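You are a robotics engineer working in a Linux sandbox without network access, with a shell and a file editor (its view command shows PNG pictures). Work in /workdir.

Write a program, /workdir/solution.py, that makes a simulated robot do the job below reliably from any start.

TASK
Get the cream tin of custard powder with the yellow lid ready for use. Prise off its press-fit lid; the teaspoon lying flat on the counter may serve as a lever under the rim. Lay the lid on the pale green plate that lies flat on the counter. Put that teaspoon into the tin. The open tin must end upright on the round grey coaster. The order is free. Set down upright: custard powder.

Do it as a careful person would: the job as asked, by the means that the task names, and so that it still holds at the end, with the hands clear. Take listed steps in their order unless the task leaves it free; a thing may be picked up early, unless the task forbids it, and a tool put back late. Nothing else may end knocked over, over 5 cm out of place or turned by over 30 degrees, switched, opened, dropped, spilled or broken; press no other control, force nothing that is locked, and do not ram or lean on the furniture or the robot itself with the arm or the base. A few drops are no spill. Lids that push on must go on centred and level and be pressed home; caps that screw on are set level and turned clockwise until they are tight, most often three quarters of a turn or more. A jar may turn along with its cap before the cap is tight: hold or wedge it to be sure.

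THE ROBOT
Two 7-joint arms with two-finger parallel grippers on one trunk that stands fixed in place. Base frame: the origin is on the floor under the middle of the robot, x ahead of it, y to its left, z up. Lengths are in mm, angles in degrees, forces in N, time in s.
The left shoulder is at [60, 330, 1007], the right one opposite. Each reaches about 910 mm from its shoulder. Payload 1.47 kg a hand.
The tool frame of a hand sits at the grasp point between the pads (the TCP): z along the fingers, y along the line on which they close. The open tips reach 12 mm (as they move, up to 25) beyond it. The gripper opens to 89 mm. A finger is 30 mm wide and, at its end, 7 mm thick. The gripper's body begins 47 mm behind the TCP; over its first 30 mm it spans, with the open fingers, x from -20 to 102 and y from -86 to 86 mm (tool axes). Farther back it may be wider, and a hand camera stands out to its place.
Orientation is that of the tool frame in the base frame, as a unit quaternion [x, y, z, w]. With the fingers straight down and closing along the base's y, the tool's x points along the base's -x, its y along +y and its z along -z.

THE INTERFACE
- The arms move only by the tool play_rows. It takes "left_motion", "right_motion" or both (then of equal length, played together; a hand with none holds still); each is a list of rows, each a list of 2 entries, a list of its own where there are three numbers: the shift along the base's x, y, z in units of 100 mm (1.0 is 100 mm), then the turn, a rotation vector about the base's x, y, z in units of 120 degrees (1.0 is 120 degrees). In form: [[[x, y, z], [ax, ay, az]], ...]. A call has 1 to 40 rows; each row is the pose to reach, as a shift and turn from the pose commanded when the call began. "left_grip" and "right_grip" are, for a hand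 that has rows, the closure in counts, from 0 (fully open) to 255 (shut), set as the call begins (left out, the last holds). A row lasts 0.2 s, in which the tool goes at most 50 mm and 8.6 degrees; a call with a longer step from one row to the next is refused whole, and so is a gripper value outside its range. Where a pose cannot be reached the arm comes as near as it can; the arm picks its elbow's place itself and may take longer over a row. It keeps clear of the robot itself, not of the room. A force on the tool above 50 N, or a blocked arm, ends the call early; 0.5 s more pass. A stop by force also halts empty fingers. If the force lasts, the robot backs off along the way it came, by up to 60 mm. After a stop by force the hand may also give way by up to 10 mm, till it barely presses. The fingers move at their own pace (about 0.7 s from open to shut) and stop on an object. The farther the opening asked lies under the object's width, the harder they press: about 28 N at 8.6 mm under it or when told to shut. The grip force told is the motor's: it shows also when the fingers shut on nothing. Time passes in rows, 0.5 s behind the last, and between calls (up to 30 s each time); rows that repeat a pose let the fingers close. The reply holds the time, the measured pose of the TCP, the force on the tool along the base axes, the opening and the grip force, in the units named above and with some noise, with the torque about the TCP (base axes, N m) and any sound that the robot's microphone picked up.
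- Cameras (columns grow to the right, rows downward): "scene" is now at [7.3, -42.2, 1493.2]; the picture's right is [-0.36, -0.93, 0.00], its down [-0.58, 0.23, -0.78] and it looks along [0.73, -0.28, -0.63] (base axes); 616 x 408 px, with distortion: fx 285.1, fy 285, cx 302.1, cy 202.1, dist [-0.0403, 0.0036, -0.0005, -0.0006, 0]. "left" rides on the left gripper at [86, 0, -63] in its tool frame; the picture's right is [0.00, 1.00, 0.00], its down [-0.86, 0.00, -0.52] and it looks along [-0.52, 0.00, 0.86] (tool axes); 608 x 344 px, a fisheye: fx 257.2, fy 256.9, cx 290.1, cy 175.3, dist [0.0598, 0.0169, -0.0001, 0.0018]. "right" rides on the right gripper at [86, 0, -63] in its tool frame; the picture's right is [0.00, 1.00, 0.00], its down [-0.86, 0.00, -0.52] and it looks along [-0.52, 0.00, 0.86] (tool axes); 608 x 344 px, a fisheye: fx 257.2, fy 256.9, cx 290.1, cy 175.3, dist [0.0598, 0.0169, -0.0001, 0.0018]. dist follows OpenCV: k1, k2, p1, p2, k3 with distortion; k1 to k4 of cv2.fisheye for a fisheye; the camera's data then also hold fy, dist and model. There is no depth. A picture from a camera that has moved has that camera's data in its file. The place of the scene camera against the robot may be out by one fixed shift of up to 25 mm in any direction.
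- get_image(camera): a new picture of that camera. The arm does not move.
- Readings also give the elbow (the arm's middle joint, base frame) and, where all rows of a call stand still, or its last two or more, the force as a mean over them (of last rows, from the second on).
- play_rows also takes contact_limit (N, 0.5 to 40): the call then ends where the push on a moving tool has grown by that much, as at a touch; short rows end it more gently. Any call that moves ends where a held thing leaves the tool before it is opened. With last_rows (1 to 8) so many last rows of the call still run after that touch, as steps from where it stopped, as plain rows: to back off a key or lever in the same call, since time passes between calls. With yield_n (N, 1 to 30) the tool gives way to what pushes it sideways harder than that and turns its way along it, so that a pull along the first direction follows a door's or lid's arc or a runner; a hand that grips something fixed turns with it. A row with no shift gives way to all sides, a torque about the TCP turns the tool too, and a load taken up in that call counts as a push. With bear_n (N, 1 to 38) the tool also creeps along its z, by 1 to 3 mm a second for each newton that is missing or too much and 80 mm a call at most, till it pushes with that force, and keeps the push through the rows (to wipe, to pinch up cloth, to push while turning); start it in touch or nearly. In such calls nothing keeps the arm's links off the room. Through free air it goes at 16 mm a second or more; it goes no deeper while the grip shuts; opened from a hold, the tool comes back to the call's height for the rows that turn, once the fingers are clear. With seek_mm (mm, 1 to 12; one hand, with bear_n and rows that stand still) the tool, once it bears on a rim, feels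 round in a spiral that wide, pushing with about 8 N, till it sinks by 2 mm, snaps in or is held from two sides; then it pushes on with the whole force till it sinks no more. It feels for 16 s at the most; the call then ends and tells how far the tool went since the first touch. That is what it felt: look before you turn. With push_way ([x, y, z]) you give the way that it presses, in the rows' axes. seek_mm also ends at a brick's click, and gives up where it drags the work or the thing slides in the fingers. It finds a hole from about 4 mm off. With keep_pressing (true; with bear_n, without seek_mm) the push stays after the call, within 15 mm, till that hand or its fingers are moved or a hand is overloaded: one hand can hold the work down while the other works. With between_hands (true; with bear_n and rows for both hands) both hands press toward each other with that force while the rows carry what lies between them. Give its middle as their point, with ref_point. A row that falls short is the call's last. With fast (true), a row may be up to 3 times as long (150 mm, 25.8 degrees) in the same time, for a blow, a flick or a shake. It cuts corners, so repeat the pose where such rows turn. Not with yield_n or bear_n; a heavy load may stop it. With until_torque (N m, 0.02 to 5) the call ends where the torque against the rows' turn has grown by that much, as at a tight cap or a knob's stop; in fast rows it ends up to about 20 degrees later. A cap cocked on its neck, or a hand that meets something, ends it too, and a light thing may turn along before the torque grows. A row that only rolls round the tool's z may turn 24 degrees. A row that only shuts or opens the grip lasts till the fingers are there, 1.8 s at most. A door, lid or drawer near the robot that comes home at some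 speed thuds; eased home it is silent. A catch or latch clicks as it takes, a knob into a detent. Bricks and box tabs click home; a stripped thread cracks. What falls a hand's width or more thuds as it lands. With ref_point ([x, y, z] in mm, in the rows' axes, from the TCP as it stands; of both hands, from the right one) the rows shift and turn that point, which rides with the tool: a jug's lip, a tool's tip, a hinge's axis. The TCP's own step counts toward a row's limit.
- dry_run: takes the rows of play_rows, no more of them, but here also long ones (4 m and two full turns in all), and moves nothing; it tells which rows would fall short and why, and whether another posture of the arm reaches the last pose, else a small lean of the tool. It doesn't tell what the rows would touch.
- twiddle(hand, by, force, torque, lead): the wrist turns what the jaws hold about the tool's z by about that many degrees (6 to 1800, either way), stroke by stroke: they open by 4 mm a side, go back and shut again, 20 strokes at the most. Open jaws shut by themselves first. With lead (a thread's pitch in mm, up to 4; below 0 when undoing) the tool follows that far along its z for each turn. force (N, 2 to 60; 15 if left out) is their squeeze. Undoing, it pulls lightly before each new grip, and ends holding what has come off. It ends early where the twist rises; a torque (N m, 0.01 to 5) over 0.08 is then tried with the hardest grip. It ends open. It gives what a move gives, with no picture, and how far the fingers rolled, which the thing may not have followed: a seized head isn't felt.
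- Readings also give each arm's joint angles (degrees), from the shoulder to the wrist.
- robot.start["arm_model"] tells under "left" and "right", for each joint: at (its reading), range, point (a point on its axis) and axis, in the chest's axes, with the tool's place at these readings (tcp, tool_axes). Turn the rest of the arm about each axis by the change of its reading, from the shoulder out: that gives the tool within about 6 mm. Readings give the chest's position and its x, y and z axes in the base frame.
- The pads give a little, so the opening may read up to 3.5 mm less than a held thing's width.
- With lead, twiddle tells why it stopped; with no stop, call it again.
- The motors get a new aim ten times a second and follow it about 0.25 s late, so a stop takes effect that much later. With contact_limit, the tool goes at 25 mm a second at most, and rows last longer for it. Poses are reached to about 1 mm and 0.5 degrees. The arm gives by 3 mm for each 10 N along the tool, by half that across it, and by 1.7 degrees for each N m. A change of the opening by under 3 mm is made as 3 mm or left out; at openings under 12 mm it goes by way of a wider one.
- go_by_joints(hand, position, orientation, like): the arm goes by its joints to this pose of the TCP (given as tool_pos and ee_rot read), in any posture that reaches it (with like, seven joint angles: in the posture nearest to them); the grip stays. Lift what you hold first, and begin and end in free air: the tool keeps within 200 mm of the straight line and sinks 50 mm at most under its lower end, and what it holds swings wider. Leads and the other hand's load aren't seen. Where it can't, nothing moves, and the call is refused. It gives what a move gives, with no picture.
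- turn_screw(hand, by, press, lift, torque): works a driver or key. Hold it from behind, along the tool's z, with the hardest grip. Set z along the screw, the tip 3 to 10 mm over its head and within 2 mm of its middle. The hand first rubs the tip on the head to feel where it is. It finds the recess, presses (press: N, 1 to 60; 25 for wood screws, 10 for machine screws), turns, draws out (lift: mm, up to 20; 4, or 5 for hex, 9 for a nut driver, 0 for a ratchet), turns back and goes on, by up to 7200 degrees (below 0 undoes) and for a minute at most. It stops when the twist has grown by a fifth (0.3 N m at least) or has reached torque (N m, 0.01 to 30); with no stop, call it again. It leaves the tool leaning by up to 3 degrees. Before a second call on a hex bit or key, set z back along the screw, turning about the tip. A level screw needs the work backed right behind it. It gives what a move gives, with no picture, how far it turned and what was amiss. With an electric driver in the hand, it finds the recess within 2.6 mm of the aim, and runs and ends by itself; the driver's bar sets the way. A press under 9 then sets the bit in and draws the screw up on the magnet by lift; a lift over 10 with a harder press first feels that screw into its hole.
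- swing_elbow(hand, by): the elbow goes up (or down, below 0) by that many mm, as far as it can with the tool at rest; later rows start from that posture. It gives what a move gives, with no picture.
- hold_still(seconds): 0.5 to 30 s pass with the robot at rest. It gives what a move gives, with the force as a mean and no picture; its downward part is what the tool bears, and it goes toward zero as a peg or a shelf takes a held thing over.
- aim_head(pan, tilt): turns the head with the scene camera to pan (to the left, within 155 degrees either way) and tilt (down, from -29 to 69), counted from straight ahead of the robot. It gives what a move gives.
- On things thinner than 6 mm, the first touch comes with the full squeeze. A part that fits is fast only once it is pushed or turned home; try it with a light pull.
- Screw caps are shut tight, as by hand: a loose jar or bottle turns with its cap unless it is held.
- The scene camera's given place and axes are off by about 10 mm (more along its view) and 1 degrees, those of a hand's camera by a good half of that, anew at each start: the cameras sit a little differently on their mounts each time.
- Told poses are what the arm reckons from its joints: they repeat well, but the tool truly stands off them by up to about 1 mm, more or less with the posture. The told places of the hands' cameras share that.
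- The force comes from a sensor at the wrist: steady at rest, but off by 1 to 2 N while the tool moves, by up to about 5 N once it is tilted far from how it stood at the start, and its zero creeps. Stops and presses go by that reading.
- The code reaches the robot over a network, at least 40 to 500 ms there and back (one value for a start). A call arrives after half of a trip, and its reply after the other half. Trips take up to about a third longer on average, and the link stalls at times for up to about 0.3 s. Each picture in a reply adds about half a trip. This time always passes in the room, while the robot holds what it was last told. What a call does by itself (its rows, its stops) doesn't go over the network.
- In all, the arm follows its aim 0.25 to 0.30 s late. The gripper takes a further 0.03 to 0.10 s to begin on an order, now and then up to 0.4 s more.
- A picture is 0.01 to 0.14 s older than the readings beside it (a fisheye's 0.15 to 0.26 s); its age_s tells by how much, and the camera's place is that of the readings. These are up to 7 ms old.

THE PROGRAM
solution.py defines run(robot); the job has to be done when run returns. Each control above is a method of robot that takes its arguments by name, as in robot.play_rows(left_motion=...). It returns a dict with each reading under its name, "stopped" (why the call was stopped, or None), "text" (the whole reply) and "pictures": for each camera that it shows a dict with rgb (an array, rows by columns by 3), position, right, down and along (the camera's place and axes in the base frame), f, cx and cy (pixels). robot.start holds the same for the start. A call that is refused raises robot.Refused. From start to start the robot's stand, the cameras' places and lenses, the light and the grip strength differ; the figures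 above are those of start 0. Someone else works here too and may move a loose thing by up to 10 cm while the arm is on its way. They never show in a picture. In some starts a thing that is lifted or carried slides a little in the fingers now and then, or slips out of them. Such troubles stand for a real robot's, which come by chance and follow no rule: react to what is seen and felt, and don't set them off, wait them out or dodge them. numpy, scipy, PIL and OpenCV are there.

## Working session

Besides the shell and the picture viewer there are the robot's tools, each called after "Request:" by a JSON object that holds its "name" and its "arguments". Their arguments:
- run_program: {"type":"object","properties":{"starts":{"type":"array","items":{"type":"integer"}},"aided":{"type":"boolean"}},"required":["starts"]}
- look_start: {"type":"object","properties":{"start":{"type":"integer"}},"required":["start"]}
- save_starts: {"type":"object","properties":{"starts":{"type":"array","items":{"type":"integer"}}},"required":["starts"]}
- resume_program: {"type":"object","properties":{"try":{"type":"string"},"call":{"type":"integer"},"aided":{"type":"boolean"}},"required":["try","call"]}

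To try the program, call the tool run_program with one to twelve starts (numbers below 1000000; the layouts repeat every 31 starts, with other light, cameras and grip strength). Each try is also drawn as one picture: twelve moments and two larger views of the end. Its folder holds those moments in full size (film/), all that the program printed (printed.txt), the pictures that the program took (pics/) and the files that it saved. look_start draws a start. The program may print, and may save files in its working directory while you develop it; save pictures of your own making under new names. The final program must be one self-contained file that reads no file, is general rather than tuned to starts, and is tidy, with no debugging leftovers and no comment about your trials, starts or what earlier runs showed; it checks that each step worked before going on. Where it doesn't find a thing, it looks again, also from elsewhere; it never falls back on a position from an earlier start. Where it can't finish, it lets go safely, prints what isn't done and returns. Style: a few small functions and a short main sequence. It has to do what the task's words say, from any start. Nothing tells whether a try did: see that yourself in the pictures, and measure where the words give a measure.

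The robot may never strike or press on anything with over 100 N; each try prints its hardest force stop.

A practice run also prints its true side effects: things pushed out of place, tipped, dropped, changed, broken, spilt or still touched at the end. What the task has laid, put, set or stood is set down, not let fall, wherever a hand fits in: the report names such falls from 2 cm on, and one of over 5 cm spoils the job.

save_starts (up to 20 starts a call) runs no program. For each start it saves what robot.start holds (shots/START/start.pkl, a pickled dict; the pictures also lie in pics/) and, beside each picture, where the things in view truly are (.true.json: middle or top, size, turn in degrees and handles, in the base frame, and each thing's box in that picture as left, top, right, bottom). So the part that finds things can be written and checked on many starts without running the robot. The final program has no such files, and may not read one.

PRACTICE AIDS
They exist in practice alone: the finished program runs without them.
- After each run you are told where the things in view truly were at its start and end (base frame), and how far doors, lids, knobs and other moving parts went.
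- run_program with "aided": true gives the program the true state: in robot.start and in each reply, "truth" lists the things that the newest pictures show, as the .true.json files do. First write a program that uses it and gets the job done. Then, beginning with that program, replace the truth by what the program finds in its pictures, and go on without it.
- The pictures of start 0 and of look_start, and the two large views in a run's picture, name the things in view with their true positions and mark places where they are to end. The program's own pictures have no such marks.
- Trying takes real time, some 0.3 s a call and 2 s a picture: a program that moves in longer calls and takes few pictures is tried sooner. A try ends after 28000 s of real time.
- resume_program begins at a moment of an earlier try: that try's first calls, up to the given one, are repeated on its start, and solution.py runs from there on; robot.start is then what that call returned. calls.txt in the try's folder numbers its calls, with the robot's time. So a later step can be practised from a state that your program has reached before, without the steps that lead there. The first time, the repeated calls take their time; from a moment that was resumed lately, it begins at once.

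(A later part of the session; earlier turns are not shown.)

Request:
{"name": "run_program", "arguments": {"starts": [0,1,2,3,4,5,6,7], "aided": true}}

```text
start 0: the program ran to its end; ended at 423 s after 259 calls; force stops 0; side effects: none; picture: runs/018_start0/film.png
truly, at the start (base frame, mm): custard powder tin middle [500.0, -100.0, 978.0], turned -90.0 degrees; lid middle [500.0, -100.0, 1035.0], turned -90.0 degrees; side plate middle [500.0, 100.0, 924.0], turned -90.0 degrees; slate coaster middle [530.0, -400.0, 918.0], turned -90.0 degrees; teaspoon middle [450.0, -240.0, 918.0], turned -90.0 degrees; dessert spoon middle [648.0, 166.0, 1008.0], turned 92.0 degrees; dessert spoon middle [663.0, 166.0, 1008.0], turned 93.0 degrees; dessert spoon middle [677.0, 166.0, 1008.0], turned 93.0 degrees; small steel bowl middle [722.0, 42.0, 1039.0], turned -67.0 degrees; dessert spoon middle [691.0, 166.0, 1008.0], turned 94.0 degrees; red beaker middle [686.0, 49.0, 968.0], turned -92.0 degrees; red box lid middle [705.0, -60.0, 991.0], turned -90.0 degrees; long red box lid middle [710.0, -84.0, 1005.0], turned -90.0 degrees
truly, at the end (base frame, mm): custard powder tin middle [530.0, -399.0, 984.0], turned -123.0 degrees; lid middle [501.0, 104.0, 929.0], turned 78.0 degrees; side plate middle [501.0, 100.0, 924.0], turned -91.0 degrees; slate coaster middle [530.0, -400.0, 918.0], turned -90.0 degrees; teaspoon middle [531.0, -392.0, 987.0], turned -100.0 degrees; dessert spoon middle [648.0, 166.0, 1008.0], turned 92.0 degrees; dessert spoon middle [663.0, 166.0, 1008.0], turned 93.0 degrees; dessert spoon middle [677.0, 166.0, 1008.0], turned 93.0 degrees; dessert spoon middle [691.0, 166.0, 1008.0], turned 94.0 degrees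; blender lid middle [760.0, -305.0, 1159.0], turned -98.0 degrees; red beaker middle [686.0, 49.0, 968.0], turned -92.0 degrees; small steel bowl middle [722.0, 42.0, 1039.0], turned -67.0 degrees; blender jug middle [756.0, -332.0, 1030.0], turned -98.0 degrees; blender beater middle [760.0, -305.0, 951.0], turned to 0.0 degrees (shut 0.0, open 360.0); frosted food box middle [710.0, -128.0, 1005.0], turned -90.0 degrees; red box lid middle [705.0, -60.0, 991.0], turned -90.0 degrees
truly, parts that move: blender beater turns from 0 (shut) to 360 (open) degrees: 0 at the start, 0 to 0 on the way, 0 at the end
FAULT lid_drop40 spoon285
lid_off_tin: the left hand does not hold what it should
spoon_in_tin: the right hand does not hold what it should
spoon_in_tin: the right hand does not hold what it should
Done.

start 1: the program ran to its end; ended at 410 s after 260 calls; force stops 0; side effects: none; picture: runs/018_start1/film.png
truly, at the start (base frame, mm): custard powder tin middle [550.0, -100.0, 978.0], turned -90.0 degrees; lid middle [550.0, -100.0, 1035.0], turned -90.0 degrees; side plate middle [550.0, 100.0, 924.0], turned -90.0 degrees; slate coaster middle [580.0, -400.0, 918.0], turned -90.0 degrees; teaspoon middle [500.0, -240.0, 918.0], turned -90.0 degrees; dessert spoon middle [698.0, 166.0, 1008.0], turned 92.0 degrees; dessert spoon middle [713.0, 166.0, 1008.0], turned 93.0 degrees; dessert spoon middle [727.0, 166.0, 1008.0], turned 93.0 degrees; small steel bowl middle [772.0, 42.0, 1039.0], turned -67.0 degrees; dessert spoon middle [741.0, 166.0, 1008.0], turned 94.0 degrees; red beaker middle [736.0, 49.0, 968.0], turned -92.0 degrees; red box lid middle [755.0, -60.0, 991.0], turned -90.0 degrees; long red box lid middle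 [760.0, -84.0, 1005.0], turned -90.0 degrees; frosted food box middle [760.0, -128.0, 1005.0], turned -90.0 degrees; cream plate middle [839.0, 52.0, 1036.0], turned -90.0 degrees; white dish rack middle [800.0, 0.0, 978.0], turned -90.0 degrees
truly, at the end (base frame, mm): custard powder tin middle [582.0, -401.0, 984.0], turned -120.0 degrees; lid middle [550.0, 98.0, 929.0], turned 103.0 degrees; side plate middle [550.0, 100.0, 924.0], turned -90.0 degrees; slate coaster middle [580.0, -400.0, 918.0], turned -90.0 degrees; teaspoon middle [584.0, -394.0, 987.0], turned -100.0 degrees; dessert spoon middle [698.0, 166.0, 1008.0], turned 92.0 degrees; dessert spoon middle [713.0, 166.0, 1008.0], turned 93.0 degrees; dessert spoon middle [727.0, 166.0, 1008.0], turned 93.0 degrees; dessert spoon middle [741.0, 166.0, 1008.0], turned 94.0 degrees; red beaker middle [736.0, 49.0, 968.0], turned -92.0 degrees; blender lid middle [810.0, -305.0, 1159.0], turned -98.0 degrees; small steel bowl middle [772.0, 42.0, 1039.0], turned -67.0 degrees; blender jug middle [806.0, -332.0, 1030.0], turned -98.0 degrees
truly, parts that move: blender beater turns from 0 (shut) to 360 (open) degrees: 0 at the start, 0 to 0 on the way, 0 at the end
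FAULT lid_drop70 turnA
lid_off_tin: the left hand does not hold what it should
spoon_in_tin: the right hand does not hold what it should
Done.

start 2: the program ran to its end; ended at 488 s after 276 calls; force stops 0; side effects: none; picture: runs/018_start2/film.png
truly, at the start (base frame, mm): custard powder tin middle [500.0, -50.0, 978.0], turned -90.0 degrees; lid middle [500.0, -50.0, 1035.0], turned -90.0 degrees; side plate middle [500.0, 150.0, 924.0], turned -90.0 degrees; slate coaster middle [530.0, -350.0, 918.0], turned -90.0 degrees; teaspoon middle [450.0, -190.0, 918.0], turned -90.0 degrees; blender lid middle [760.0, -255.0, 1159.0], turned -98.0 degrees; dessert spoon middle [648.0, 216.0, 1008.0], turned 92.0 degrees
truly, at the end (base frame, mm): custard powder tin middle [531.0, -350.0, 984.0], turned -118.0 degrees; lid middle [500.0, 151.0, 929.0], turned -92.0 degrees; side plate middle [500.0, 150.0, 924.0], turned -90.0 degrees; slate coaster middle [530.0, -350.0, 918.0], turned -90.0 degrees; teaspoon middle [531.0, -343.0, 987.0], turned -100.0 degrees; dessert spoon middle [648.0, 216.0, 1008.0], turned 92.0 degrees; dessert spoon middle [663.0, 216.0, 1008.0], turned 93.0 degrees; dessert spoon middle [677.0, 216.0, 1008.0], turned 93.0 degrees; dessert spoon middle [691.0, 216.0, 1008.0], turned 94.0 degrees; red beaker middle [686.0, 99.0, 968.0], turned -92.0 degrees; small steel bowl middle [722.0, 92.0, 1039.0], turned -67.0 degrees; blender lid middle [760.0, -255.0, 1159.0], turned -98.0 degrees; blender jug middle [756.0, -282.0, 1030.0], turned -98.0 degrees; red box lid middle [705.0, -10.0, 991.0], turned -90.0 degrees; long red box lid middle [710.0, -34.0, 1005.0], turned -90.0 degrees; cream plate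 middle [789.0, 102.0, 1036.0], turned -90.0 degrees
truly, parts that move: blender beater turns from 0 (shut) to 360 (open) degrees: 0 at the start, 0 to 0 on the way, 0 at the end
FAULT lid_rim turnB
lid_off_tin: the left hand does not hold what it should
spoon_in_tin: the teaspoon has moved
spoon_in_tin: the right hand does not hold what it should
Done.

start 3: the program ran to its end; ended at 441 s after 302 calls; force stops 0; side effects: none; picture: runs/018_start3/film.png
truly, at the start (base frame, mm): custard powder tin middle [500.0, -100.0, 978.0], turned -90.0 degrees; lid middle [500.0, -100.0, 1035.0], turned -90.0 degrees; side plate middle [500.0, 100.0, 924.0], turned -90.0 degrees; slate coaster middle [530.0, -400.0, 918.0], turned -90.0 degrees; teaspoon middle [450.0, -240.0, 918.0], turned -90.0 degrees; dessert spoon middle [648.0, 166.0, 1008.0], turned 92.0 degrees; dessert spoon middle [663.0, 166.0, 1008.0], turned 93.0 degrees; small steel bowl middle [722.0, 42.0, 1039.0], turned -67.0 degrees; dessert spoon middle [677.0, 166.0, 1008.0], turned 93.0 degrees; dessert spoon middle [691.0, 166.0, 1008.0], turned 94.0 degrees; red beaker middle [686.0, 49.0, 968.0], turned -92.0 degrees; red box lid middle [705.0, -60.0, 991.0], turned -90.0 degrees; long red box lid middle [710.0, -84.0, 1005.0], turned -90.0 degrees; frosted food box middle [710.0, -128.0, 1005.0], turned -90.0 degrees; cream plate middle [789.0, 52.0, 1036.0], turned -90.0 degrees; white dish rack middle [750.0, 0.0, 978.0], turned -90.0 degrees
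truly, at the end (base frame, mm): custard powder tin middle [529.0, -400.0, 984.0], turned -127.0 degrees; lid middle [500.0, 105.0, 929.0], turned 77.0 degrees; side plate middle [498.0, 101.0, 924.0], turned -87.0 degrees; slate coaster middle [530.0, -400.0, 918.0], turned -90.0 degrees; teaspoon middle [462.0, -103.0, 917.0], turned -78.0 degrees; dessert spoon middle [648.0, 166.0, 1008.0], turned 92.0 degrees; dessert spoon middle [663.0, 166.0, 1008.0], turned 93.0 degrees; dessert spoon middle [677.0, 166.0, 1008.0], turned 93.0 degrees; dessert spoon middle [691.0, 166.0, 1008.0], turned 94.0 degrees; red beaker middle [686.0, 49.0, 968.0], turned -92.0 degrees; blender lid middle [760.0, -305.0, 1159.0], turned -98.0 degrees; small steel bowl middle [722.0, 42.0, 1039.0], turned -67.0 degrees; blender jug middle [756.0, -332.0, 1030.0], turned -98.0 degrees; blender beater middle [760.0, -305.0, 951.0], turned to 0.0 degrees (shut 0.0, open 360.0); frosted food box middle [710.0, -128.0, 1005.0], turned -90.0 degrees; red box lid middle [705.0, -60.0, 991.0], turned -90.0 degrees
truly, parts that move: blender beater turns from 0 (shut) to 360 (open) degrees: 0 at the start, 0 to 0 on the way, 0 at the end
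FAULT lid_drop40 spoon_half
lid_off_tin: the left hand does not hold what it should
spoon_in_tin: the right hand does not hold what it should
spoon_in_tin: the right hand does not hold what it should
spoon_in_tin: row 1 steps farther than a row can; nothing moved
spoon_in_tin: row 1 steps farther than a row can; nothing moved
spoon_in_tin: row 1 steps farther than a row can; nothing moved
spoon_in_tin: row 1 steps farther than a row can; nothing moved
spoon_in_tin: row 1 steps farther than a row can; nothing moved
spoon_in_tin: row 1 steps farther than a row can; nothing moved
Not done: spoon in tin

start 4: the program ran to its end; ended at 544 s after 270 calls; force stops 0; side effects: none; picture: runs/018_start4/film.png
truly, at the start (base frame, mm): custard powder tin middle [550.0, -100.0, 978.0], turned -90.0 degrees; lid middle [550.0, -100.0, 1035.0], turned -90.0 degrees; side plate middle [550.0, 100.0, 924.0], turned -90.0 degrees; slate coaster middle [580.0, -400.0, 918.0], turned -90.0 degrees; teaspoon middle [500.0, -240.0, 918.0], turned -90.0 degrees; dishwasher power button middle [352.0, -280.0, 853.0], slid to -0.0 (shut 0.0, open 3.0); dishwasher start button middle [352.0, -320.0, 853.0], slid to -0.0 (shut 0.0, open 3.0)
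truly, at the end (base frame, mm): custard powder tin middle [579.0, -401.0, 984.0], turned -121.0 degrees; lid middle [551.0, 98.0, 929.0], turned 106.0 degrees; side plate middle [550.0, 100.0, 924.0], turned -90.0 degrees; slate coaster middle [580.0, -400.0, 918.0], turned -90.0 degrees; teaspoon middle [579.0, -393.0, 987.0], turned -101.0 degrees; dishwasher start button middle [352.0, -320.0, 853.0], slid to -0.0 (shut 0.0, open 3.0); dishwasher power button middle [352.0, -280.0, 853.0], slid to -0.0 (shut 0.0, open 3.0); dessert spoon middle [698.0, 166.0, 1008.0], turned 92.0 degrees; dessert spoon middle [713.0, 166.0, 1008.0], turned 93.0 degrees; dessert spoon middle [727.0, 166.0, 1008.0], turned 93.0 degrees; dessert spoon middle [741.0, 166.0, 1008.0], turned 94.0 degrees; red beaker middle [736.0, 49.0, 968.0], turned -92.0 degrees; blender lid middle [810.0, -305.0, 1159.0], turned -98.0 degrees; small steel bowl middle [772.0, 42.0, 1039.0], turned -67.0 degrees; blender jug middle [806.0, -332.0, 1030.0], turned -98.0 degrees
truly, parts that move: dishwasher power button slides from 0 (shut) to 3 (open) mm: -0 at the start, -0 to -0 on the way, -0 at the end; dishwasher start button slides from 0 (shut) to 3 (open) mm: -0 at the start, -0 to -0 on the way, -0 at the end; blender beater turns from 0 (shut) to 360 (open) degrees: 0 at the start, 0 to 0 on the way, 0 at the end; contact grill switch turns from -7 (shut) to 7 (open) degrees: -7 at the start, -7 to -7 on the way, -7 at the end
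FAULT lid_drop70 turnC
lid_off_tin: the left hand does not hold what it should
spoon_in_tin: the right hand does not hold what it should
Done.

start 5: the program ran to its end; ended at 430 s after 293 calls; force stops 0; side effects: none; picture: runs/018_start5/film.png
truly, at the start (base frame, mm): custard powder tin middle [500.0, -50.0, 978.0], turned -90.0 degrees; lid middle [500.0, -50.0, 1035.0], turned -90.0 degrees; side plate middle [500.0, 150.0, 924.0], turned -90.0 degrees; slate coaster middle [530.0, -350.0, 918.0], turned -90.0 degrees; teaspoon middle [450.0, -190.0, 918.0], turned -90.0 degrees; dessert spoon middle [648.0, 216.0, 1008.0], turned 92.0 degrees; dessert spoon middle [663.0, 216.0, 1008.0], turned 93.0 degrees; dessert spoon middle [677.0, 216.0, 1008.0], turned 93.0 degrees; blender lid middle [760.0, -255.0, 1159.0], turned -98.0 degrees
truly, at the end (base frame, mm): custard powder tin middle [533.0, -350.0, 984.0], turned -118.0 degrees; lid middle [500.0, 150.0, 929.0], turned -97.0 degrees; side plate middle [500.0, 150.0, 924.0], turned -90.0 degrees; slate coaster middle [530.0, -350.0, 918.0], turned -90.0 degrees; teaspoon middle [444.0, -103.0, 918.0], turned -78.0 degrees; dessert spoon middle [648.0, 216.0, 1008.0], turned 92.0 degrees; dessert spoon middle [663.0, 216.0, 1008.0], turned 93.0 degrees; dessert spoon middle [677.0, 216.0, 1008.0], turned 93.0 degrees; dessert spoon middle [691.0, 216.0, 1008.0], turned 94.0 degrees; red beaker middle [686.0, 99.0, 968.0], turned -92.0 degrees; small steel bowl middle [722.0, 92.0, 1039.0], turned -67.0 degrees; blender lid middle [760.0, -255.0, 1159.0], turned -98.0 degrees; blender jug middle [756.0, -282.0, 1030.0], turned -98.0 degrees; red box lid middle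 [705.0, -10.0, 991.0], turned -90.0 degrees; long red box lid middle [710.0, -34.0, 1005.0], turned -90.0 degrees; cream plate middle [789.0, 102.0, 1036.0], turned -90.0 degrees
truly, parts that move: blender beater turns from 0 (shut) to 360 (open) degrees: 0 at the start, 0 to 0 on the way, 0 at the end
FAULT lid_drop100 spoon285
lid_off_tin: the left hand does not hold what it should
spoon_in_tin: the right hand does not hold what it should
spoon_in_tin: the right hand does not hold what it should
spoon_in_tin: it found no way there; nothing moved
spoon_in_tin: row 1 steps farther than a row can; nothing moved
spoon_in_tin: row 1 steps farther than a row can; nothing moved
spoon_in_tin: row 1 steps farther than a row can; nothing moved
spoon_in_tin: row 1 steps farther than a row can; nothing moved
spoon_in_tin: row 1 steps farther than a row can; nothing moved
Not done: spoon in tin

start 6: the program ran to its end; ended at 376 s after 243 calls; force stops 0; side effects: none; picture: runs/018_start6/film.png
truly, at the start (base frame, mm): custard powder tin middle [500.0, -100.0, 978.0], turned -90.0 degrees; lid middle [500.0, -100.0, 1035.0], turned -90.0 degrees; side plate middle [500.0, 100.0, 924.0], turned -90.0 degrees; slate coaster middle [530.0, -400.0, 918.0], turned -90.0 degrees; teaspoon middle [450.0, -240.0, 918.0], turned -90.0 degrees; dessert spoon middle [648.0, 166.0, 1008.0], turned 92.0 degrees; dessert spoon middle [663.0, 166.0, 1008.0], turned 93.0 degrees; dessert spoon middle [677.0, 166.0, 1008.0], turned 93.0 degrees; small steel bowl middle [722.0, 42.0, 1039.0], turned -67.0 degrees; dessert spoon middle [691.0, 166.0, 1008.0], turned 94.0 degrees; red beaker middle [686.0, 49.0, 968.0], turned -92.0 degrees; red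 box lid middle [705.0, -60.0, 991.0], turned -90.0 degrees; long red box lid middle [710.0, -84.0, 1005.0], turned -90.0 degrees; cream plate middle [789.0, 52.0, 1036.0], turned -90.0 degrees; frosted food box middle [710.0, -128.0, 1005.0], turned -90.0 degrees; white dish rack middle [750.0, 0.0, 978.0], turned -90.0 degrees
truly, at the end (base frame, mm): custard powder tin middle [532.0, -398.0, 984.0], turned -123.0 degrees; lid middle [500.0, 100.0, 929.0], turned -92.0 degrees; side plate middle [500.0, 100.0, 924.0], turned -89.0 degrees; slate coaster middle [530.0, -400.0, 918.0], turned -90.0 degrees; teaspoon middle [533.0, -392.0, 987.0], turned -96.0 degrees; dessert spoon middle [648.0, 166.0, 1008.0], turned 92.0 degrees; dessert spoon middle [663.0, 166.0, 1008.0], turned 93.0 degrees; dessert spoon middle [677.0, 166.0, 1008.0], turned 93.0 degrees; dessert spoon middle [691.0, 166.0, 1008.0], turned 94.0 degrees; blender lid middle [760.0, -305.0, 1159.0], turned -98.0 degrees; red beaker middle [686.0, 49.0, 968.0], turned -92.0 degrees; small steel bowl middle [722.0, 42.0, 1039.0], turned -67.0 degrees; blender jug middle [756.0, -332.0, 1030.0], turned -98.0 degrees; blender beater middle [760.0, -305.0, 951.0], turned to 0.0 degrees (shut 0.0, open 360.0); frosted food box middle [710.0, -128.0, 1005.0], turned -90.0 degrees; red box lid middle [705.0, -60.0, 991.0], turned -90.0 degrees
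truly, parts that move: blender beater turns from 0 (shut) to 360 (open) degrees: 0 at the start, 0 to 0 on the way, 0 at the end
FAULT lid_rim spoon_half
lid_off_tin: the left hand does not hold what it should
spoon_in_tin: the right hand does not hold what it should
Done.

start 7: the program ran to its end; ended at 394 s after 242 calls; force stops 0; side effects: none; picture: runs/018_start7/film.png
truly, at the start (base frame, mm): custard powder tin middle [550.0, -100.0, 978.0], turned -90.0 degrees; lid middle [550.0, -100.0, 1035.0], turned -90.0 degrees; side plate middle [550.0, 100.0, 924.0], turned -90.0 degrees; slate coaster middle [580.0, -400.0, 918.0], turned -90.0 degrees; teaspoon middle [500.0, -240.0, 918.0], turned -90.0 degrees; dessert spoon middle [698.0, 166.0, 1008.0], turned 92.0 degrees; dessert spoon middle [713.0, 166.0, 1008.0], turned 93.0 degrees; dessert spoon middle [727.0, 166.0, 1008.0], turned 93.0 degrees; small steel bowl middle [772.0, 42.0, 1039.0], turned -67.0 degrees; dessert spoon middle [741.0, 166.0, 1008.0], turned 94.0 degrees; red beaker middle [736.0, 49.0, 968.0], turned -92.0 degrees; dishwasher power button middle [352.0, -280.0, 853.0], slid to -0.0 (shut 0.0, open 3.0); red box lid middle [755.0, -60.0, 991.0], turned -90.0 degrees; long red box lid middle [760.0, -84.0, 1005.0], turned -90.0 degrees; frosted food box middle [760.0, -128.0, 1005.0], turned -90.0 degrees; cream plate middle [839.0, 52.0, 1036.0], turned -90.0 degrees
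truly, at the end (base frame, mm): custard powder tin middle [580.0, -399.0, 984.0], turned -120.0 degrees; lid middle [550.0, 100.0, 929.0], turned -82.0 degrees; side plate middle [550.0, 100.0, 924.0], turned -90.0 degrees; slate coaster middle [580.0, -400.0, 918.0], turned -90.0 degrees; teaspoon middle [581.0, -388.0, 989.0], turned -96.0 degrees; dishwasher power button middle [352.0, -280.0, 853.0], slid to -0.0 (shut 0.0, open 3.0); dessert spoon middle [698.0, 166.0, 1008.0], turned 92.0 degrees; dessert spoon middle [713.0, 166.0, 1008.0], turned 93.0 degrees; dessert spoon middle [727.0, 166.0, 1008.0], turned 93.0 degrees; dessert spoon middle [741.0, 166.0, 1008.0], turned 94.0 degrees; red beaker middle [736.0, 49.0, 968.0], turned -92.0 degrees; blender lid middle [810.0, -305.0, 1159.0], turned -98.0 degrees; small steel bowl middle [772.0, 42.0, 1039.0], turned -67.0 degrees; blender jug middle [806.0, -332.0, 1030.0], turned -98.0 degrees
truly, parts that move: dishwasher power button slides from 0 (shut) to 3 (open) mm: -0 at the start, -0 to -0 on the way, -0 at the end; blender beater turns from 0 (shut) to 360 (open) degrees: 0 at the start, 0 to 0 on the way, 0 at the end
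FAULT lid_drop100 spoon_half
lid_off_tin: the left hand does not hold what it should
spoon_in_tin: the right hand does not hold what it should
Done.
```

```bash
cd /workdir && cat -n dev/main.py | sed -n 1,360p
```

```text
     1	"""Open the custard tin, lay its lid on the plate, stand it on the coaster and put the teaspoon in.
     2	
     3	Lengths are in mm and angles in degrees. A place is (x, y) in the base frame and a height over the
     4	counter, whose level is measured with the hand cameras. A hand's attitude is a yaw (the way that its
     5	camera side faces) and a tilt (how far its fingers lean from straight down toward that side).
     6	"""
     7	from collections import namedtuple
     8	from contextlib import suppress
     9	
    10	import cv2
    11	import numpy as np
    12	from scipy.optimize import least_squares, minimize
    13	from scipy.spatial.transform import Rotation
    14	
    15	UP = np.array([0.0, 0.0, 1.0])
    16	USUAL_WORKTOP = 914                     # first guess when the counter's level is measured
    17	WORK_AREA = (300, -620), (700, 320)     # corners of the region in front of the robot that is searched
    18	LOOK_HEIGHT = 205
    19	LOOK_TILT, CAMERA_AHEAD = 31, 41        # at this tilt the camera looks straight down, so far before the TCP
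    20	FULL_OPENING = 88.7
    21	LID_WIDTH, TIN_WIDTH, HANDLE_WIDTH = 85.5, 77.2, 10.4
    22	SIDE_GRIP_JOINTS = -12, -15, -2, 143, 92, 85, -128      # elbow high, so that the forearm clears the counter
    23	ATTEMPTS = 8
    24	
    25	# Per arm: lookouts are the y of the search views; survey holds the (yaw, tilt) of the calibration views.
    26	Habits = namedtuple("Habits", "shoulder middle_yaw look_yaws lookouts survey rest rest_joints")
    27	HABITS = {
    28	    "left": Habits((60, 330), 320, (270, 330), (30, -170, 230), ((180, 0), (270, 55), (360, 0), (360, 35)),
    29	                   (400, 200, 235), None),
    30	    "right": Habits((60, -330), 15, (0, 50), (-300, -500, -100), ((180, 0), (90, 35), (0, 0), (-90, 35)),
    31	                    (400, -380, 235), (0, -20, -8, 118, 0, 52, -5)),
    32	}
    33	
    34	# A thing's outline is looked for at each of its heights; a fit counts from the score "sure" on.
    35	Thing = namedtuple("Thing", "name shade heights radius sure")
    36	LID = Thing("lid", "yellow", (128, 21), 39, 0.4)
    37	PLATE = Thing("plate", "grey", (16,), 89, 0.38)
    38	COASTER = Thing("coaster", "slate", (5,), 45, 0.5)
    39	MOUTH = Thing("open tin", "bare metal", (129,), 39, 0.48)
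    40	SPOON = Thing("teaspoon", "dark metal", (4,), None, 0.62)
    41	
    42	
    43	class Trouble(Exception):
    44	    """A step did not go as it should."""
    45	
    46	
    47	def heading(yaw):
    48	    return np.array([np.cos(np.radians(yaw)), np.sin(np.radians(yaw)), 0.0])
    49	
    50	
    51	def turned_near(yaw, other, period=360):
    52	    return (yaw - other + period / 2) % period - period / 2 + other
    53	
    54	
    55	def attitude(yaw, tilt):
    56	    return Rotation.from_euler("ZYX", [yaw, -tilt, 180], degrees=True)
    57	
    58	
    59	def above(place, height):
    60	    return np.array([place[0], place[1], height])
    61	
    62	
    63	def gap(a, b):
    64	    return np.hypot(a[0] - b[0], a[1] - b[1])
    65	
    66	
    67	def bearing(start, goal):
    68	    return np.degrees(np.arctan2(goal[1] - start[1], goal[0] - start[0]))
    69	
    70	
    71	def toward(start, goal, most):
    72	    """The place, level with start, that is at most so far on the way to goal."""
    73	    return start + (above(goal, start[2]) - start) * most / max(gap(start, goal), most)
    74	
    75	
    76	def ramp(x, zero, one):
    77	    return np.clip((x - zero) / (one - zero), 0, 1)
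    78	
    79	
    80	def circle(radius):
    81	    return radius * np.array([heading(yaw) for yaw in np.arange(0, 360, 7.5)])
    82	
    83	
    84	def grid(low, high, height, step):
    85	    x, y = np.meshgrid(np.arange(low[0], high[0], step), np.arange(low[1], high[1], step), indexing="ij")
    86	    return np.dstack([x, y, np.full(x.shape, float(height))])
    87	
    88	
    89	# ---- Cameras
    90	
    91	class View:
    92	    """A picture of a hand's fisheye camera. mount: the camera's shift and turn, and the counter's level."""
    93	    ANGLES = np.linspace(0, 1.45, 600)
    94	
    95	    def __init__(self, picture, mount):
    96	        axes = np.c_[picture["right"], picture["down"], picture["along"]]
    97	        self.rgb = picture["rgb"]
    98	        self.place = picture["position"] + axes @ mount[:3] - mount[6] * UP
    99	        self.axes = axes @ Rotation.from_rotvec(mount[3:6], degrees=True).as_matrix()
   100	        self.focal = np.array([picture["f"], picture["fy"]])
   101	        self.centre = np.array([picture["cx"], picture["cy"]])
   102	        self.radii = self.ANGLES * np.polyval([*picture["dist"][::-1], 1], self.ANGLES ** 2)
   103	
   104	    def pixels(self, places):
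   105	        local = (places - self.place) @ self.axes
   106	        off_axis = np.maximum(np.linalg.norm(local[..., :2], axis=-1), 1e-6)
   107	        radius = np.interp(np.arctan2(off_axis, local[..., 2]), self.ANGLES, self.radii)
   108	        return local[..., :2] * (radius / off_axis)[..., None] * self.focal + self.centre
   109	
   110	    def on_counter(self, pixels):
   111	        flat = (pixels - self.centre) / self.focal
   112	        radius = np.maximum(np.linalg.norm(flat, axis=-1), 1e-6)
   113	        angle = np.interp(radius, self.radii, self.ANGLES)
   114	        rays = np.c_[flat * (np.sin(angle) / radius)[:, None], np.cos(angle)] @ self.axes.T
   115	        return self.place[:2] - rays[:, :2] * self.place[2] / rays[:, 2:]
   116	
   117	    def sample(self, image, places):
   118	        at = self.pixels(places).astype(np.float32)
   119	        return cv2.remap(image, at[..., 0], at[..., 1], cv2.INTER_LINEAR, borderValue=(np.nan,) * 4)
   120	
   121	
   122	def speckle(view, plane):
   123	    """The fine pattern of the counter, as seen from straight above."""
   124	    flat = view.sample(np.log(view.rgb.astype(np.float32).mean(2) + 10), plane)
   125	    known = np.isfinite(flat)
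   126	    flat = np.where(known, flat, np.nanmean(flat))
   127	    return np.where(known, cv2.GaussianBlur(flat, (0, 0), 1) - cv2.GaussianBlur(flat, (0, 0), 4), 0)
   128	
   129	
   130	def common_pixels(one, two, plane, reach, half=12):
   131	    """The pixels at which two views show the same bits of the counter."""
   132	    def summit(v):
   133	        return 0.5 * (v[0] - v[2]) / min(v[0] - 2 * v[1] + v[2], -1e-9)
   134	
   135	    a, b = speckle(one, plane), speckle(two, plane)
   136	    step, wide, pairs = plane[1, 0, 0] - plane[0, 0, 0], half + reach, []
   137	    for i in range(wide, a.shape[0] - wide, half + 4):
   138	        for j in range(wide, a.shape[1] - wide, half + 4):
   139	            patch = a[i - half:i + half + 1, j - half:j + half + 1]
   140	            fit = cv2.matchTemplate(b[i - wide:i + wide + 1, j - wide:j + wide + 1], patch, cv2.TM_CCOEFF_NORMED)
   141	            k, m = np.unravel_index(fit.argmax(), fit.shape)
   142	            if patch.all() and fit[k, m] > 0.7 and 0 < min(k, m) and max(k, m) < 2 * reach:
   143	                shift = k - reach + summit(fit[k - 1:k + 2, m]), m - reach + summit(fit[k, m - 1:m + 2]), 0
   144	                pairs.append((plane[i, j], plane[i, j] + step * np.array(shift)))
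   145	    pairs = np.reshape(pairs, (-1, 2, 3))
   146	    return one.pixels(pairs[:, 0]), two.pixels(pairs[:, 1])
   147	
   148	
   149	def fit_mount(pictures, middle, mount):
   150	    """The mount that makes several pictures of the counter round middle agree."""
   151	    def misfit(trial):
   152	        views = [View(picture, trial) for picture in pictures]
   153	        gaps = [views[i].on_counter(a) - views[j].on_counter(b) for i, j, a, b in shared]
   154	        return np.r_[np.concatenate(gaps).ravel(), trial[:3] / 30, trial[3:6] / 3]
   155	
   156	    plane = grid(middle[:2] - (170, 300), middle[:2] + (240, 300), 0, 1.5)
   157	    for reach in (22, 8, 4):
   158	        views = [View(picture, mount) for picture in pictures]
   159	        shared = [(i, j, *common_pixels(views[i], views[j], plane, reach)) for j in range(len(views)) for i in range(j)]
   160	        if sum(len(pair[2]) for pair in shared) < 20:
   161	            raise Trouble("the counter is not seen well enough")
   162	        for loss, scale in (("soft_l1", 1.0), ("cauchy", 0.4)):
   163	            mount = least_squares(misfit, mount, loss=loss, f_scale=scale).x
   164	    return mount
   165	
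   166	
   167	# ---- Finding things in a picture
   168	
   169	def shade_map(view, shade):
   170	    """How well each pixel fits a shade (0 to 1), judged against the counter's own warm colour."""
   171	    rgb = cv2.morphologyEx(view.rgb, cv2.MORPH_OPEN, np.ones((3, 3))) if shade == "dark metal" else view.rgb
   172	    logs = np.log(cv2.GaussianBlur(rgb.astype(np.float32), (0, 0), 0.7) + 12)
   173	    tones = np.dstack([logs[..., 0] - logs[..., 1], logs[..., 1] - logs[..., 2], logs.mean(2)])
   174	    below = view.sample(tones, grid(view.place[:2] - 160, view.place[:2] + 160, 0, 5)).reshape(-1, 3)
   175	    counter = np.median(below[below[:, 0] >= np.nanpercentile(below[:, 0], 40)], axis=0)
   176	    red, yellow, light = np.moveaxis(tones - counter, 2, 0)
   177	    if shade == "yellow":
   178	        return ramp(yellow, 0.12, 0.4) * ramp(red, 0.3, 0.2)
   179	    if shade == "grey":
   180	        return ramp(red, -0.03, -0.11)
   181	    if shade == "slate":
   182	        return ramp(red, -0.04, -0.11) * ramp(yellow, -0.04, -0.12) * ramp(light, 0.45, 0.2)
   183	    mirroring = np.maximum(ramp(light, -0.7, -1.1), ramp(red, 0.15, 0.3))
   184	    if shade == "bare metal":
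   185	        return np.maximum(mirroring, ramp(red + yellow, -0.08, -0.2))
   186	    glare = tones[..., 2] - np.log(cv2.medianBlur(rgb, 91).astype(np.float32) + 12).mean(2)
   187	    return np.maximum(mirroring, ramp(-1.5 * glare - 3 * (red + yellow), 0.3, 0.9))
   188	
   189	
   190	def polish(score, guess):
   191	    """The best score near a guess, and where it is."""
   192	    options = {"initial_simplex": guess + 2 * np.eye(len(guess) + 1, len(guess)), "xatol": 0.05}
   193	    fit = minimize(lambda v: -score(*v), guess, method="Nelder-Mead", options=options)
   194	    return -fit.fun, fit.x
   195	
   196	
   197	def fit_disc(view, shade, radius, plane):
   198	    """Score and place of the circle in the plane with most shade just inside it and least just outside."""
   199	    ways, height = circle(1), plane[0, 0, 2]
   200	
   201	    def edge(centres, radii):
   202	        return np.nan_to_num(view.sample(shade, centres + radii[0]) * (1 - view.sample(shade, centres + radii[1])))
   203	
   204	    def score(x, y, swell):
   205	        radii = radius + swell + np.array([[-1, -2.4, -4], [1, 2.4, 4]])
   206	        return edge(np.array([x, y, height]), radii[..., None, None] * ways).mean() - 0.01 * swell ** 2
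   207	
   208	    votes = sum(edge(plane, ((radius - 3) * way, (radius + 3) * way)) for way in ways)
   209	    best, (x, y, _) = polish(score, np.r_[plane.reshape(-1, 3)[votes.argmax(), :2], 0])
   210	    return best, np.array([x, y, height, 0])
   211	
   212	
   213	def spoon_parts(yaw, step):
   214	    """Weights of the handle, the bowl and the strip of counter on either side, on a square round the middle."""
   215	    square = grid((-84, -84), (85, 85), 0, step)
   216	    along, aside = square @ heading(yaw), square @ heading(yaw + 90)
   217	    off_handle = np.maximum(np.abs(aside) - np.interp(along, [-55, 20], [5, 3.2]), np.abs(along + 17) - 50.5)
   218	    off_bowl = 13 * (np.hypot((along - 49.5) / 18, aside / 12) - 1)
   219	    strip = ramp(np.abs(np.minimum(off_handle, off_bowl) - 8.5), 6.5, 4.5)
   220	    parts = ramp(off_handle, 0.5, -1.5), ramp(off_bowl, 0.5, -1.5), strip * (aside > 0), strip * (aside <= 0)
   221	    return [np.float32(part / part.sum()) for part in parts]
   222	
   223	
   224	def fit_spoon(view, shade, plane):
   225	    """Score, place and yaw (handle to bowl) of the best spoon shape in the plane with bare counter round it."""
   226	    def likeness(handle, bowl, one_side, other_side):
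   227	        return np.sqrt(np.abs(handle * bowl)) * np.abs((1 - one_side) * (1 - other_side)) ** 1.5
   228	
   229	    def rough(yaw):
   230	        votes = likeness(*(cv2.filter2D(flat, -1, part)[42:-42, 42:-42] for part in spoon_parts(yaw, 2)))
   231	        return votes.max(), *wide[42:-42, 42:-42].reshape(-1, 3)[votes.argmax(), :2], yaw
   232	
   233	    def score(x, y, yaw):
   234	        places = (x, y, height) + square[..., :1] * heading(yaw) + square[..., 1:2] * heading(yaw + 90)
   235	        patch = np.nan_to_num(view.sample(shade, places), nan=0.5)
   236	        return likeness(*((patch * part).sum() for part in parts))
   237	
   238	    height, square, parts = plane[0, 0, 2], grid((-84, -84), (85, 85), 0, 1.5), spoon_parts(0, 1.5)
   239	    wide = grid(plane[0, 0, :2] - 84, plane[-1, -1, :2] + 85, height, 2)
   240	    flat = np.nan_to_num(view.sample(shade, wide), nan=0.5)
   241	    best, (x, y, yaw) = polish(score, np.array(max(rough(yaw) for yaw in range(0, 360, 6))[1:]))
   242	    return best, np.array([x, y, height, yaw])
   243	
   244	
   245	def locate(view, thing, around, reach, mouth):
   246	    """Score and (x, y, height, yaw) of the best fit of a thing within reach of a place."""
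   247	    shade = shade_map(view, thing.shade)
   248	    if thing is COASTER and mouth is not None:      # the inside of the open tin looks much like slate
   249	        cv2.fillConvexPoly(shade, np.int32(view.pixels(mouth[:3] + circle(46))), np.nan)
   250	    low, high = np.maximum(WORK_AREA[0], around[:2] - reach), np.minimum(WORK_AREA[1], around[:2] + reach)
   251	    planes = [grid(low, high, height, 2) for height in thing.heights]
   252	    fits = [fit_disc(view, shade, thing.radius, plane) if thing.radius else fit_spoon(view, shade, plane)
   253	            for plane in planes]
   254	    return max(fits, key=lambda fit: fit[0])
   255	
   256	
   257	# ---- An arm with its gripper and camera
   258	
   259	class Arm:
   260	    def __init__(self, robot, hand, seen):
   261	        self.robot, self.hand, self.habits = robot, hand, HABITS[hand]
   262	        self.seen = seen                # where each thing was last seen, shared by both arms
   263	        self.reading = robot.start
   264	        self.counter = USUAL_WORKTOP
   265	        self.mount = np.r_[np.zeros(6), USUAL_WORKTOP]
   266	        self.held = None                # width of what the fingers hold
   267	        self.lost_hold = False          # whether what they held last has slipped out
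   268	
   269	    def call(self, control, **arguments):
   270	        try:
   271	            self.reading = getattr(self.robot, control)(**arguments)
   272	        except self.robot.Refused as refusal:
   273	            raise Trouble(str(refusal)) from refusal
   274	
   275	    def read(self, name):
   276	        return np.array(self.reading[f"{self.hand}_{name}"])
   277	
   278	    def place(self):
   279	        return self.read("tool_pos") - self.counter * UP
   280	
   281	    def angles(self):
   282	        _, across, along = Rotation.from_quat(self.read("ee_rot")).as_matrix().T
   283	        yaw = turned_near(np.degrees(np.arctan2(across[0], -across[1])), self.habits.middle_yaw)
   284	        return yaw, np.degrees(np.arctan2(along @ heading(yaw), -along[2]))
   285	
   286	    def go(self, place, yaw=None, tilt=None, step=40, within=8, **touch):
   287	        """Move in a straight line, so many mm a row. Tells whether a touch (contact_limit) ended the move."""
   288	        start = np.r_[self.place(), self.angles()]
   289	        goal = np.r_[place, start[3] if yaw is None else yaw, start[4] if tilt is None else tilt]
   290	        count = int(max(np.linalg.norm((goal - start)[:3]) / step, np.hypot(*(goal - start)[3:]) / 7.5)) + 1
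   291	        path = [*np.linspace(start, goal, count + 1)[1:], goal]
   292	        batch = 40 if yaw is None else 22       # a call's turn stays under half a circle
   293	        for first in range(0, len(path), batch):
   294	            here, back = self.place(), Rotation.from_quat(self.read("ee_rot")).inv()
   295	            rows = [[list((pose[:3] - here) / 100), list((attitude(*pose[3:]) * back).as_rotvec(degrees=True) / 120)]
   296	                    for pose in path[first:first + batch]]
   297	            self.call("play_rows", **{f"{self.hand}_motion": rows}, **touch)
   298	            self.check_hold()
   299	            if self.reading["stopped"]:
   300	                if "as much as was asked" in self.reading["stopped"]:
   301	                    return True
   302	                raise Trouble(self.reading["stopped"])
   303	        if not touch and np.linalg.norm(self.place() - goal[:3]) > within:
   304	            raise Trouble(f"the {self.hand} arm falls short")
   305	        return False
   306	
   307	    def swing(self, place, yaw, tilt, joints):
   308	        """Go by the joints, into a posture near the given one."""
   309	        self.call("go_by_joints", hand=self.hand, position=(place + self.counter * UP).tolist(),
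   310	                  orientation=attitude(yaw, tilt).as_quat().tolist(), like=list(joints))
   311	        if self.reading["stopped"] or np.abs(self.read("joint angles") - joints).max() > 60:
   312	            raise Trouble(f"the {self.hand} arm did not reach its posture")
   313	
   314	    def rest(self):
   315	        """Go up and out of the other arm's way, with open fingers."""
   316	        if self.held or np.linalg.norm(self.place() - self.habits.rest) < 10:
   317	            return
   318	        self.go(above(self.place(), max(self.place()[2], self.habits.rest[2])), within=np.inf)
   319	        self.open(FULL_OPENING)
   320	        if self.habits.rest_joints:
   321	            self.swing(np.array(self.habits.rest), self.habits.look_yaws[0], LOOK_TILT, self.habits.rest_joints)
   322	        else:
   323	            self.go(self.habits.rest, self.habits.look_yaws[0], LOOK_TILT)
   324	
   325	    def open(self, width):
   326	        closure = round(255 * max(0, 1 - width / FULL_OPENING))
   327	        still = [[[0, 0, 0], [0, 0, 0]]] * 4
   328	        self.call("play_rows", **{f"{self.hand}_motion": still, f"{self.hand}_grip": closure})
   329	
   330	    def load(self):
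   331	        """The downward force on the hand at rest."""
   332	        self.call("hold_still", seconds=0.5)
   333	        return -self.read("wrist_force")[2]
   334	
   335	    def grip(self, width):
   336	        self.open(0)
   337	        self.held = width
   338	        self.check_hold()
   339	
   340	    def check_hold(self):
   341	        if self.held:
   342	            self.lost_hold = abs(self.read("opening") - self.held) > 4.5
   343	            if self.lost_hold:
   344	                self.held = None
   345	                raise Trouble(f"the {self.hand} hand does not hold what it should")
   346	
   347	    def release(self):
   348	        """Open the fingers a little and draw them back along their length."""
   349	        self.held = None
   350	        self.open(self.read("opening") + 13)
   351	        self.go(self.place() - 80 * attitude(*self.angles()).apply(UP), step=20, within=np.inf)
   352	
   353	    def set_down(self):
   354	        """Lower what is held till it touches, and let go of it."""
   355	        lowest = 58 if self.held == TIN_WIDTH else 12
   356	        self.go(above(self.place(), lowest), step=3, contact_limit=3)
   357	        self.release()
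   358	
   359	    def let_go(self):
   360	        """Put down whatever is held and get clear."""
```

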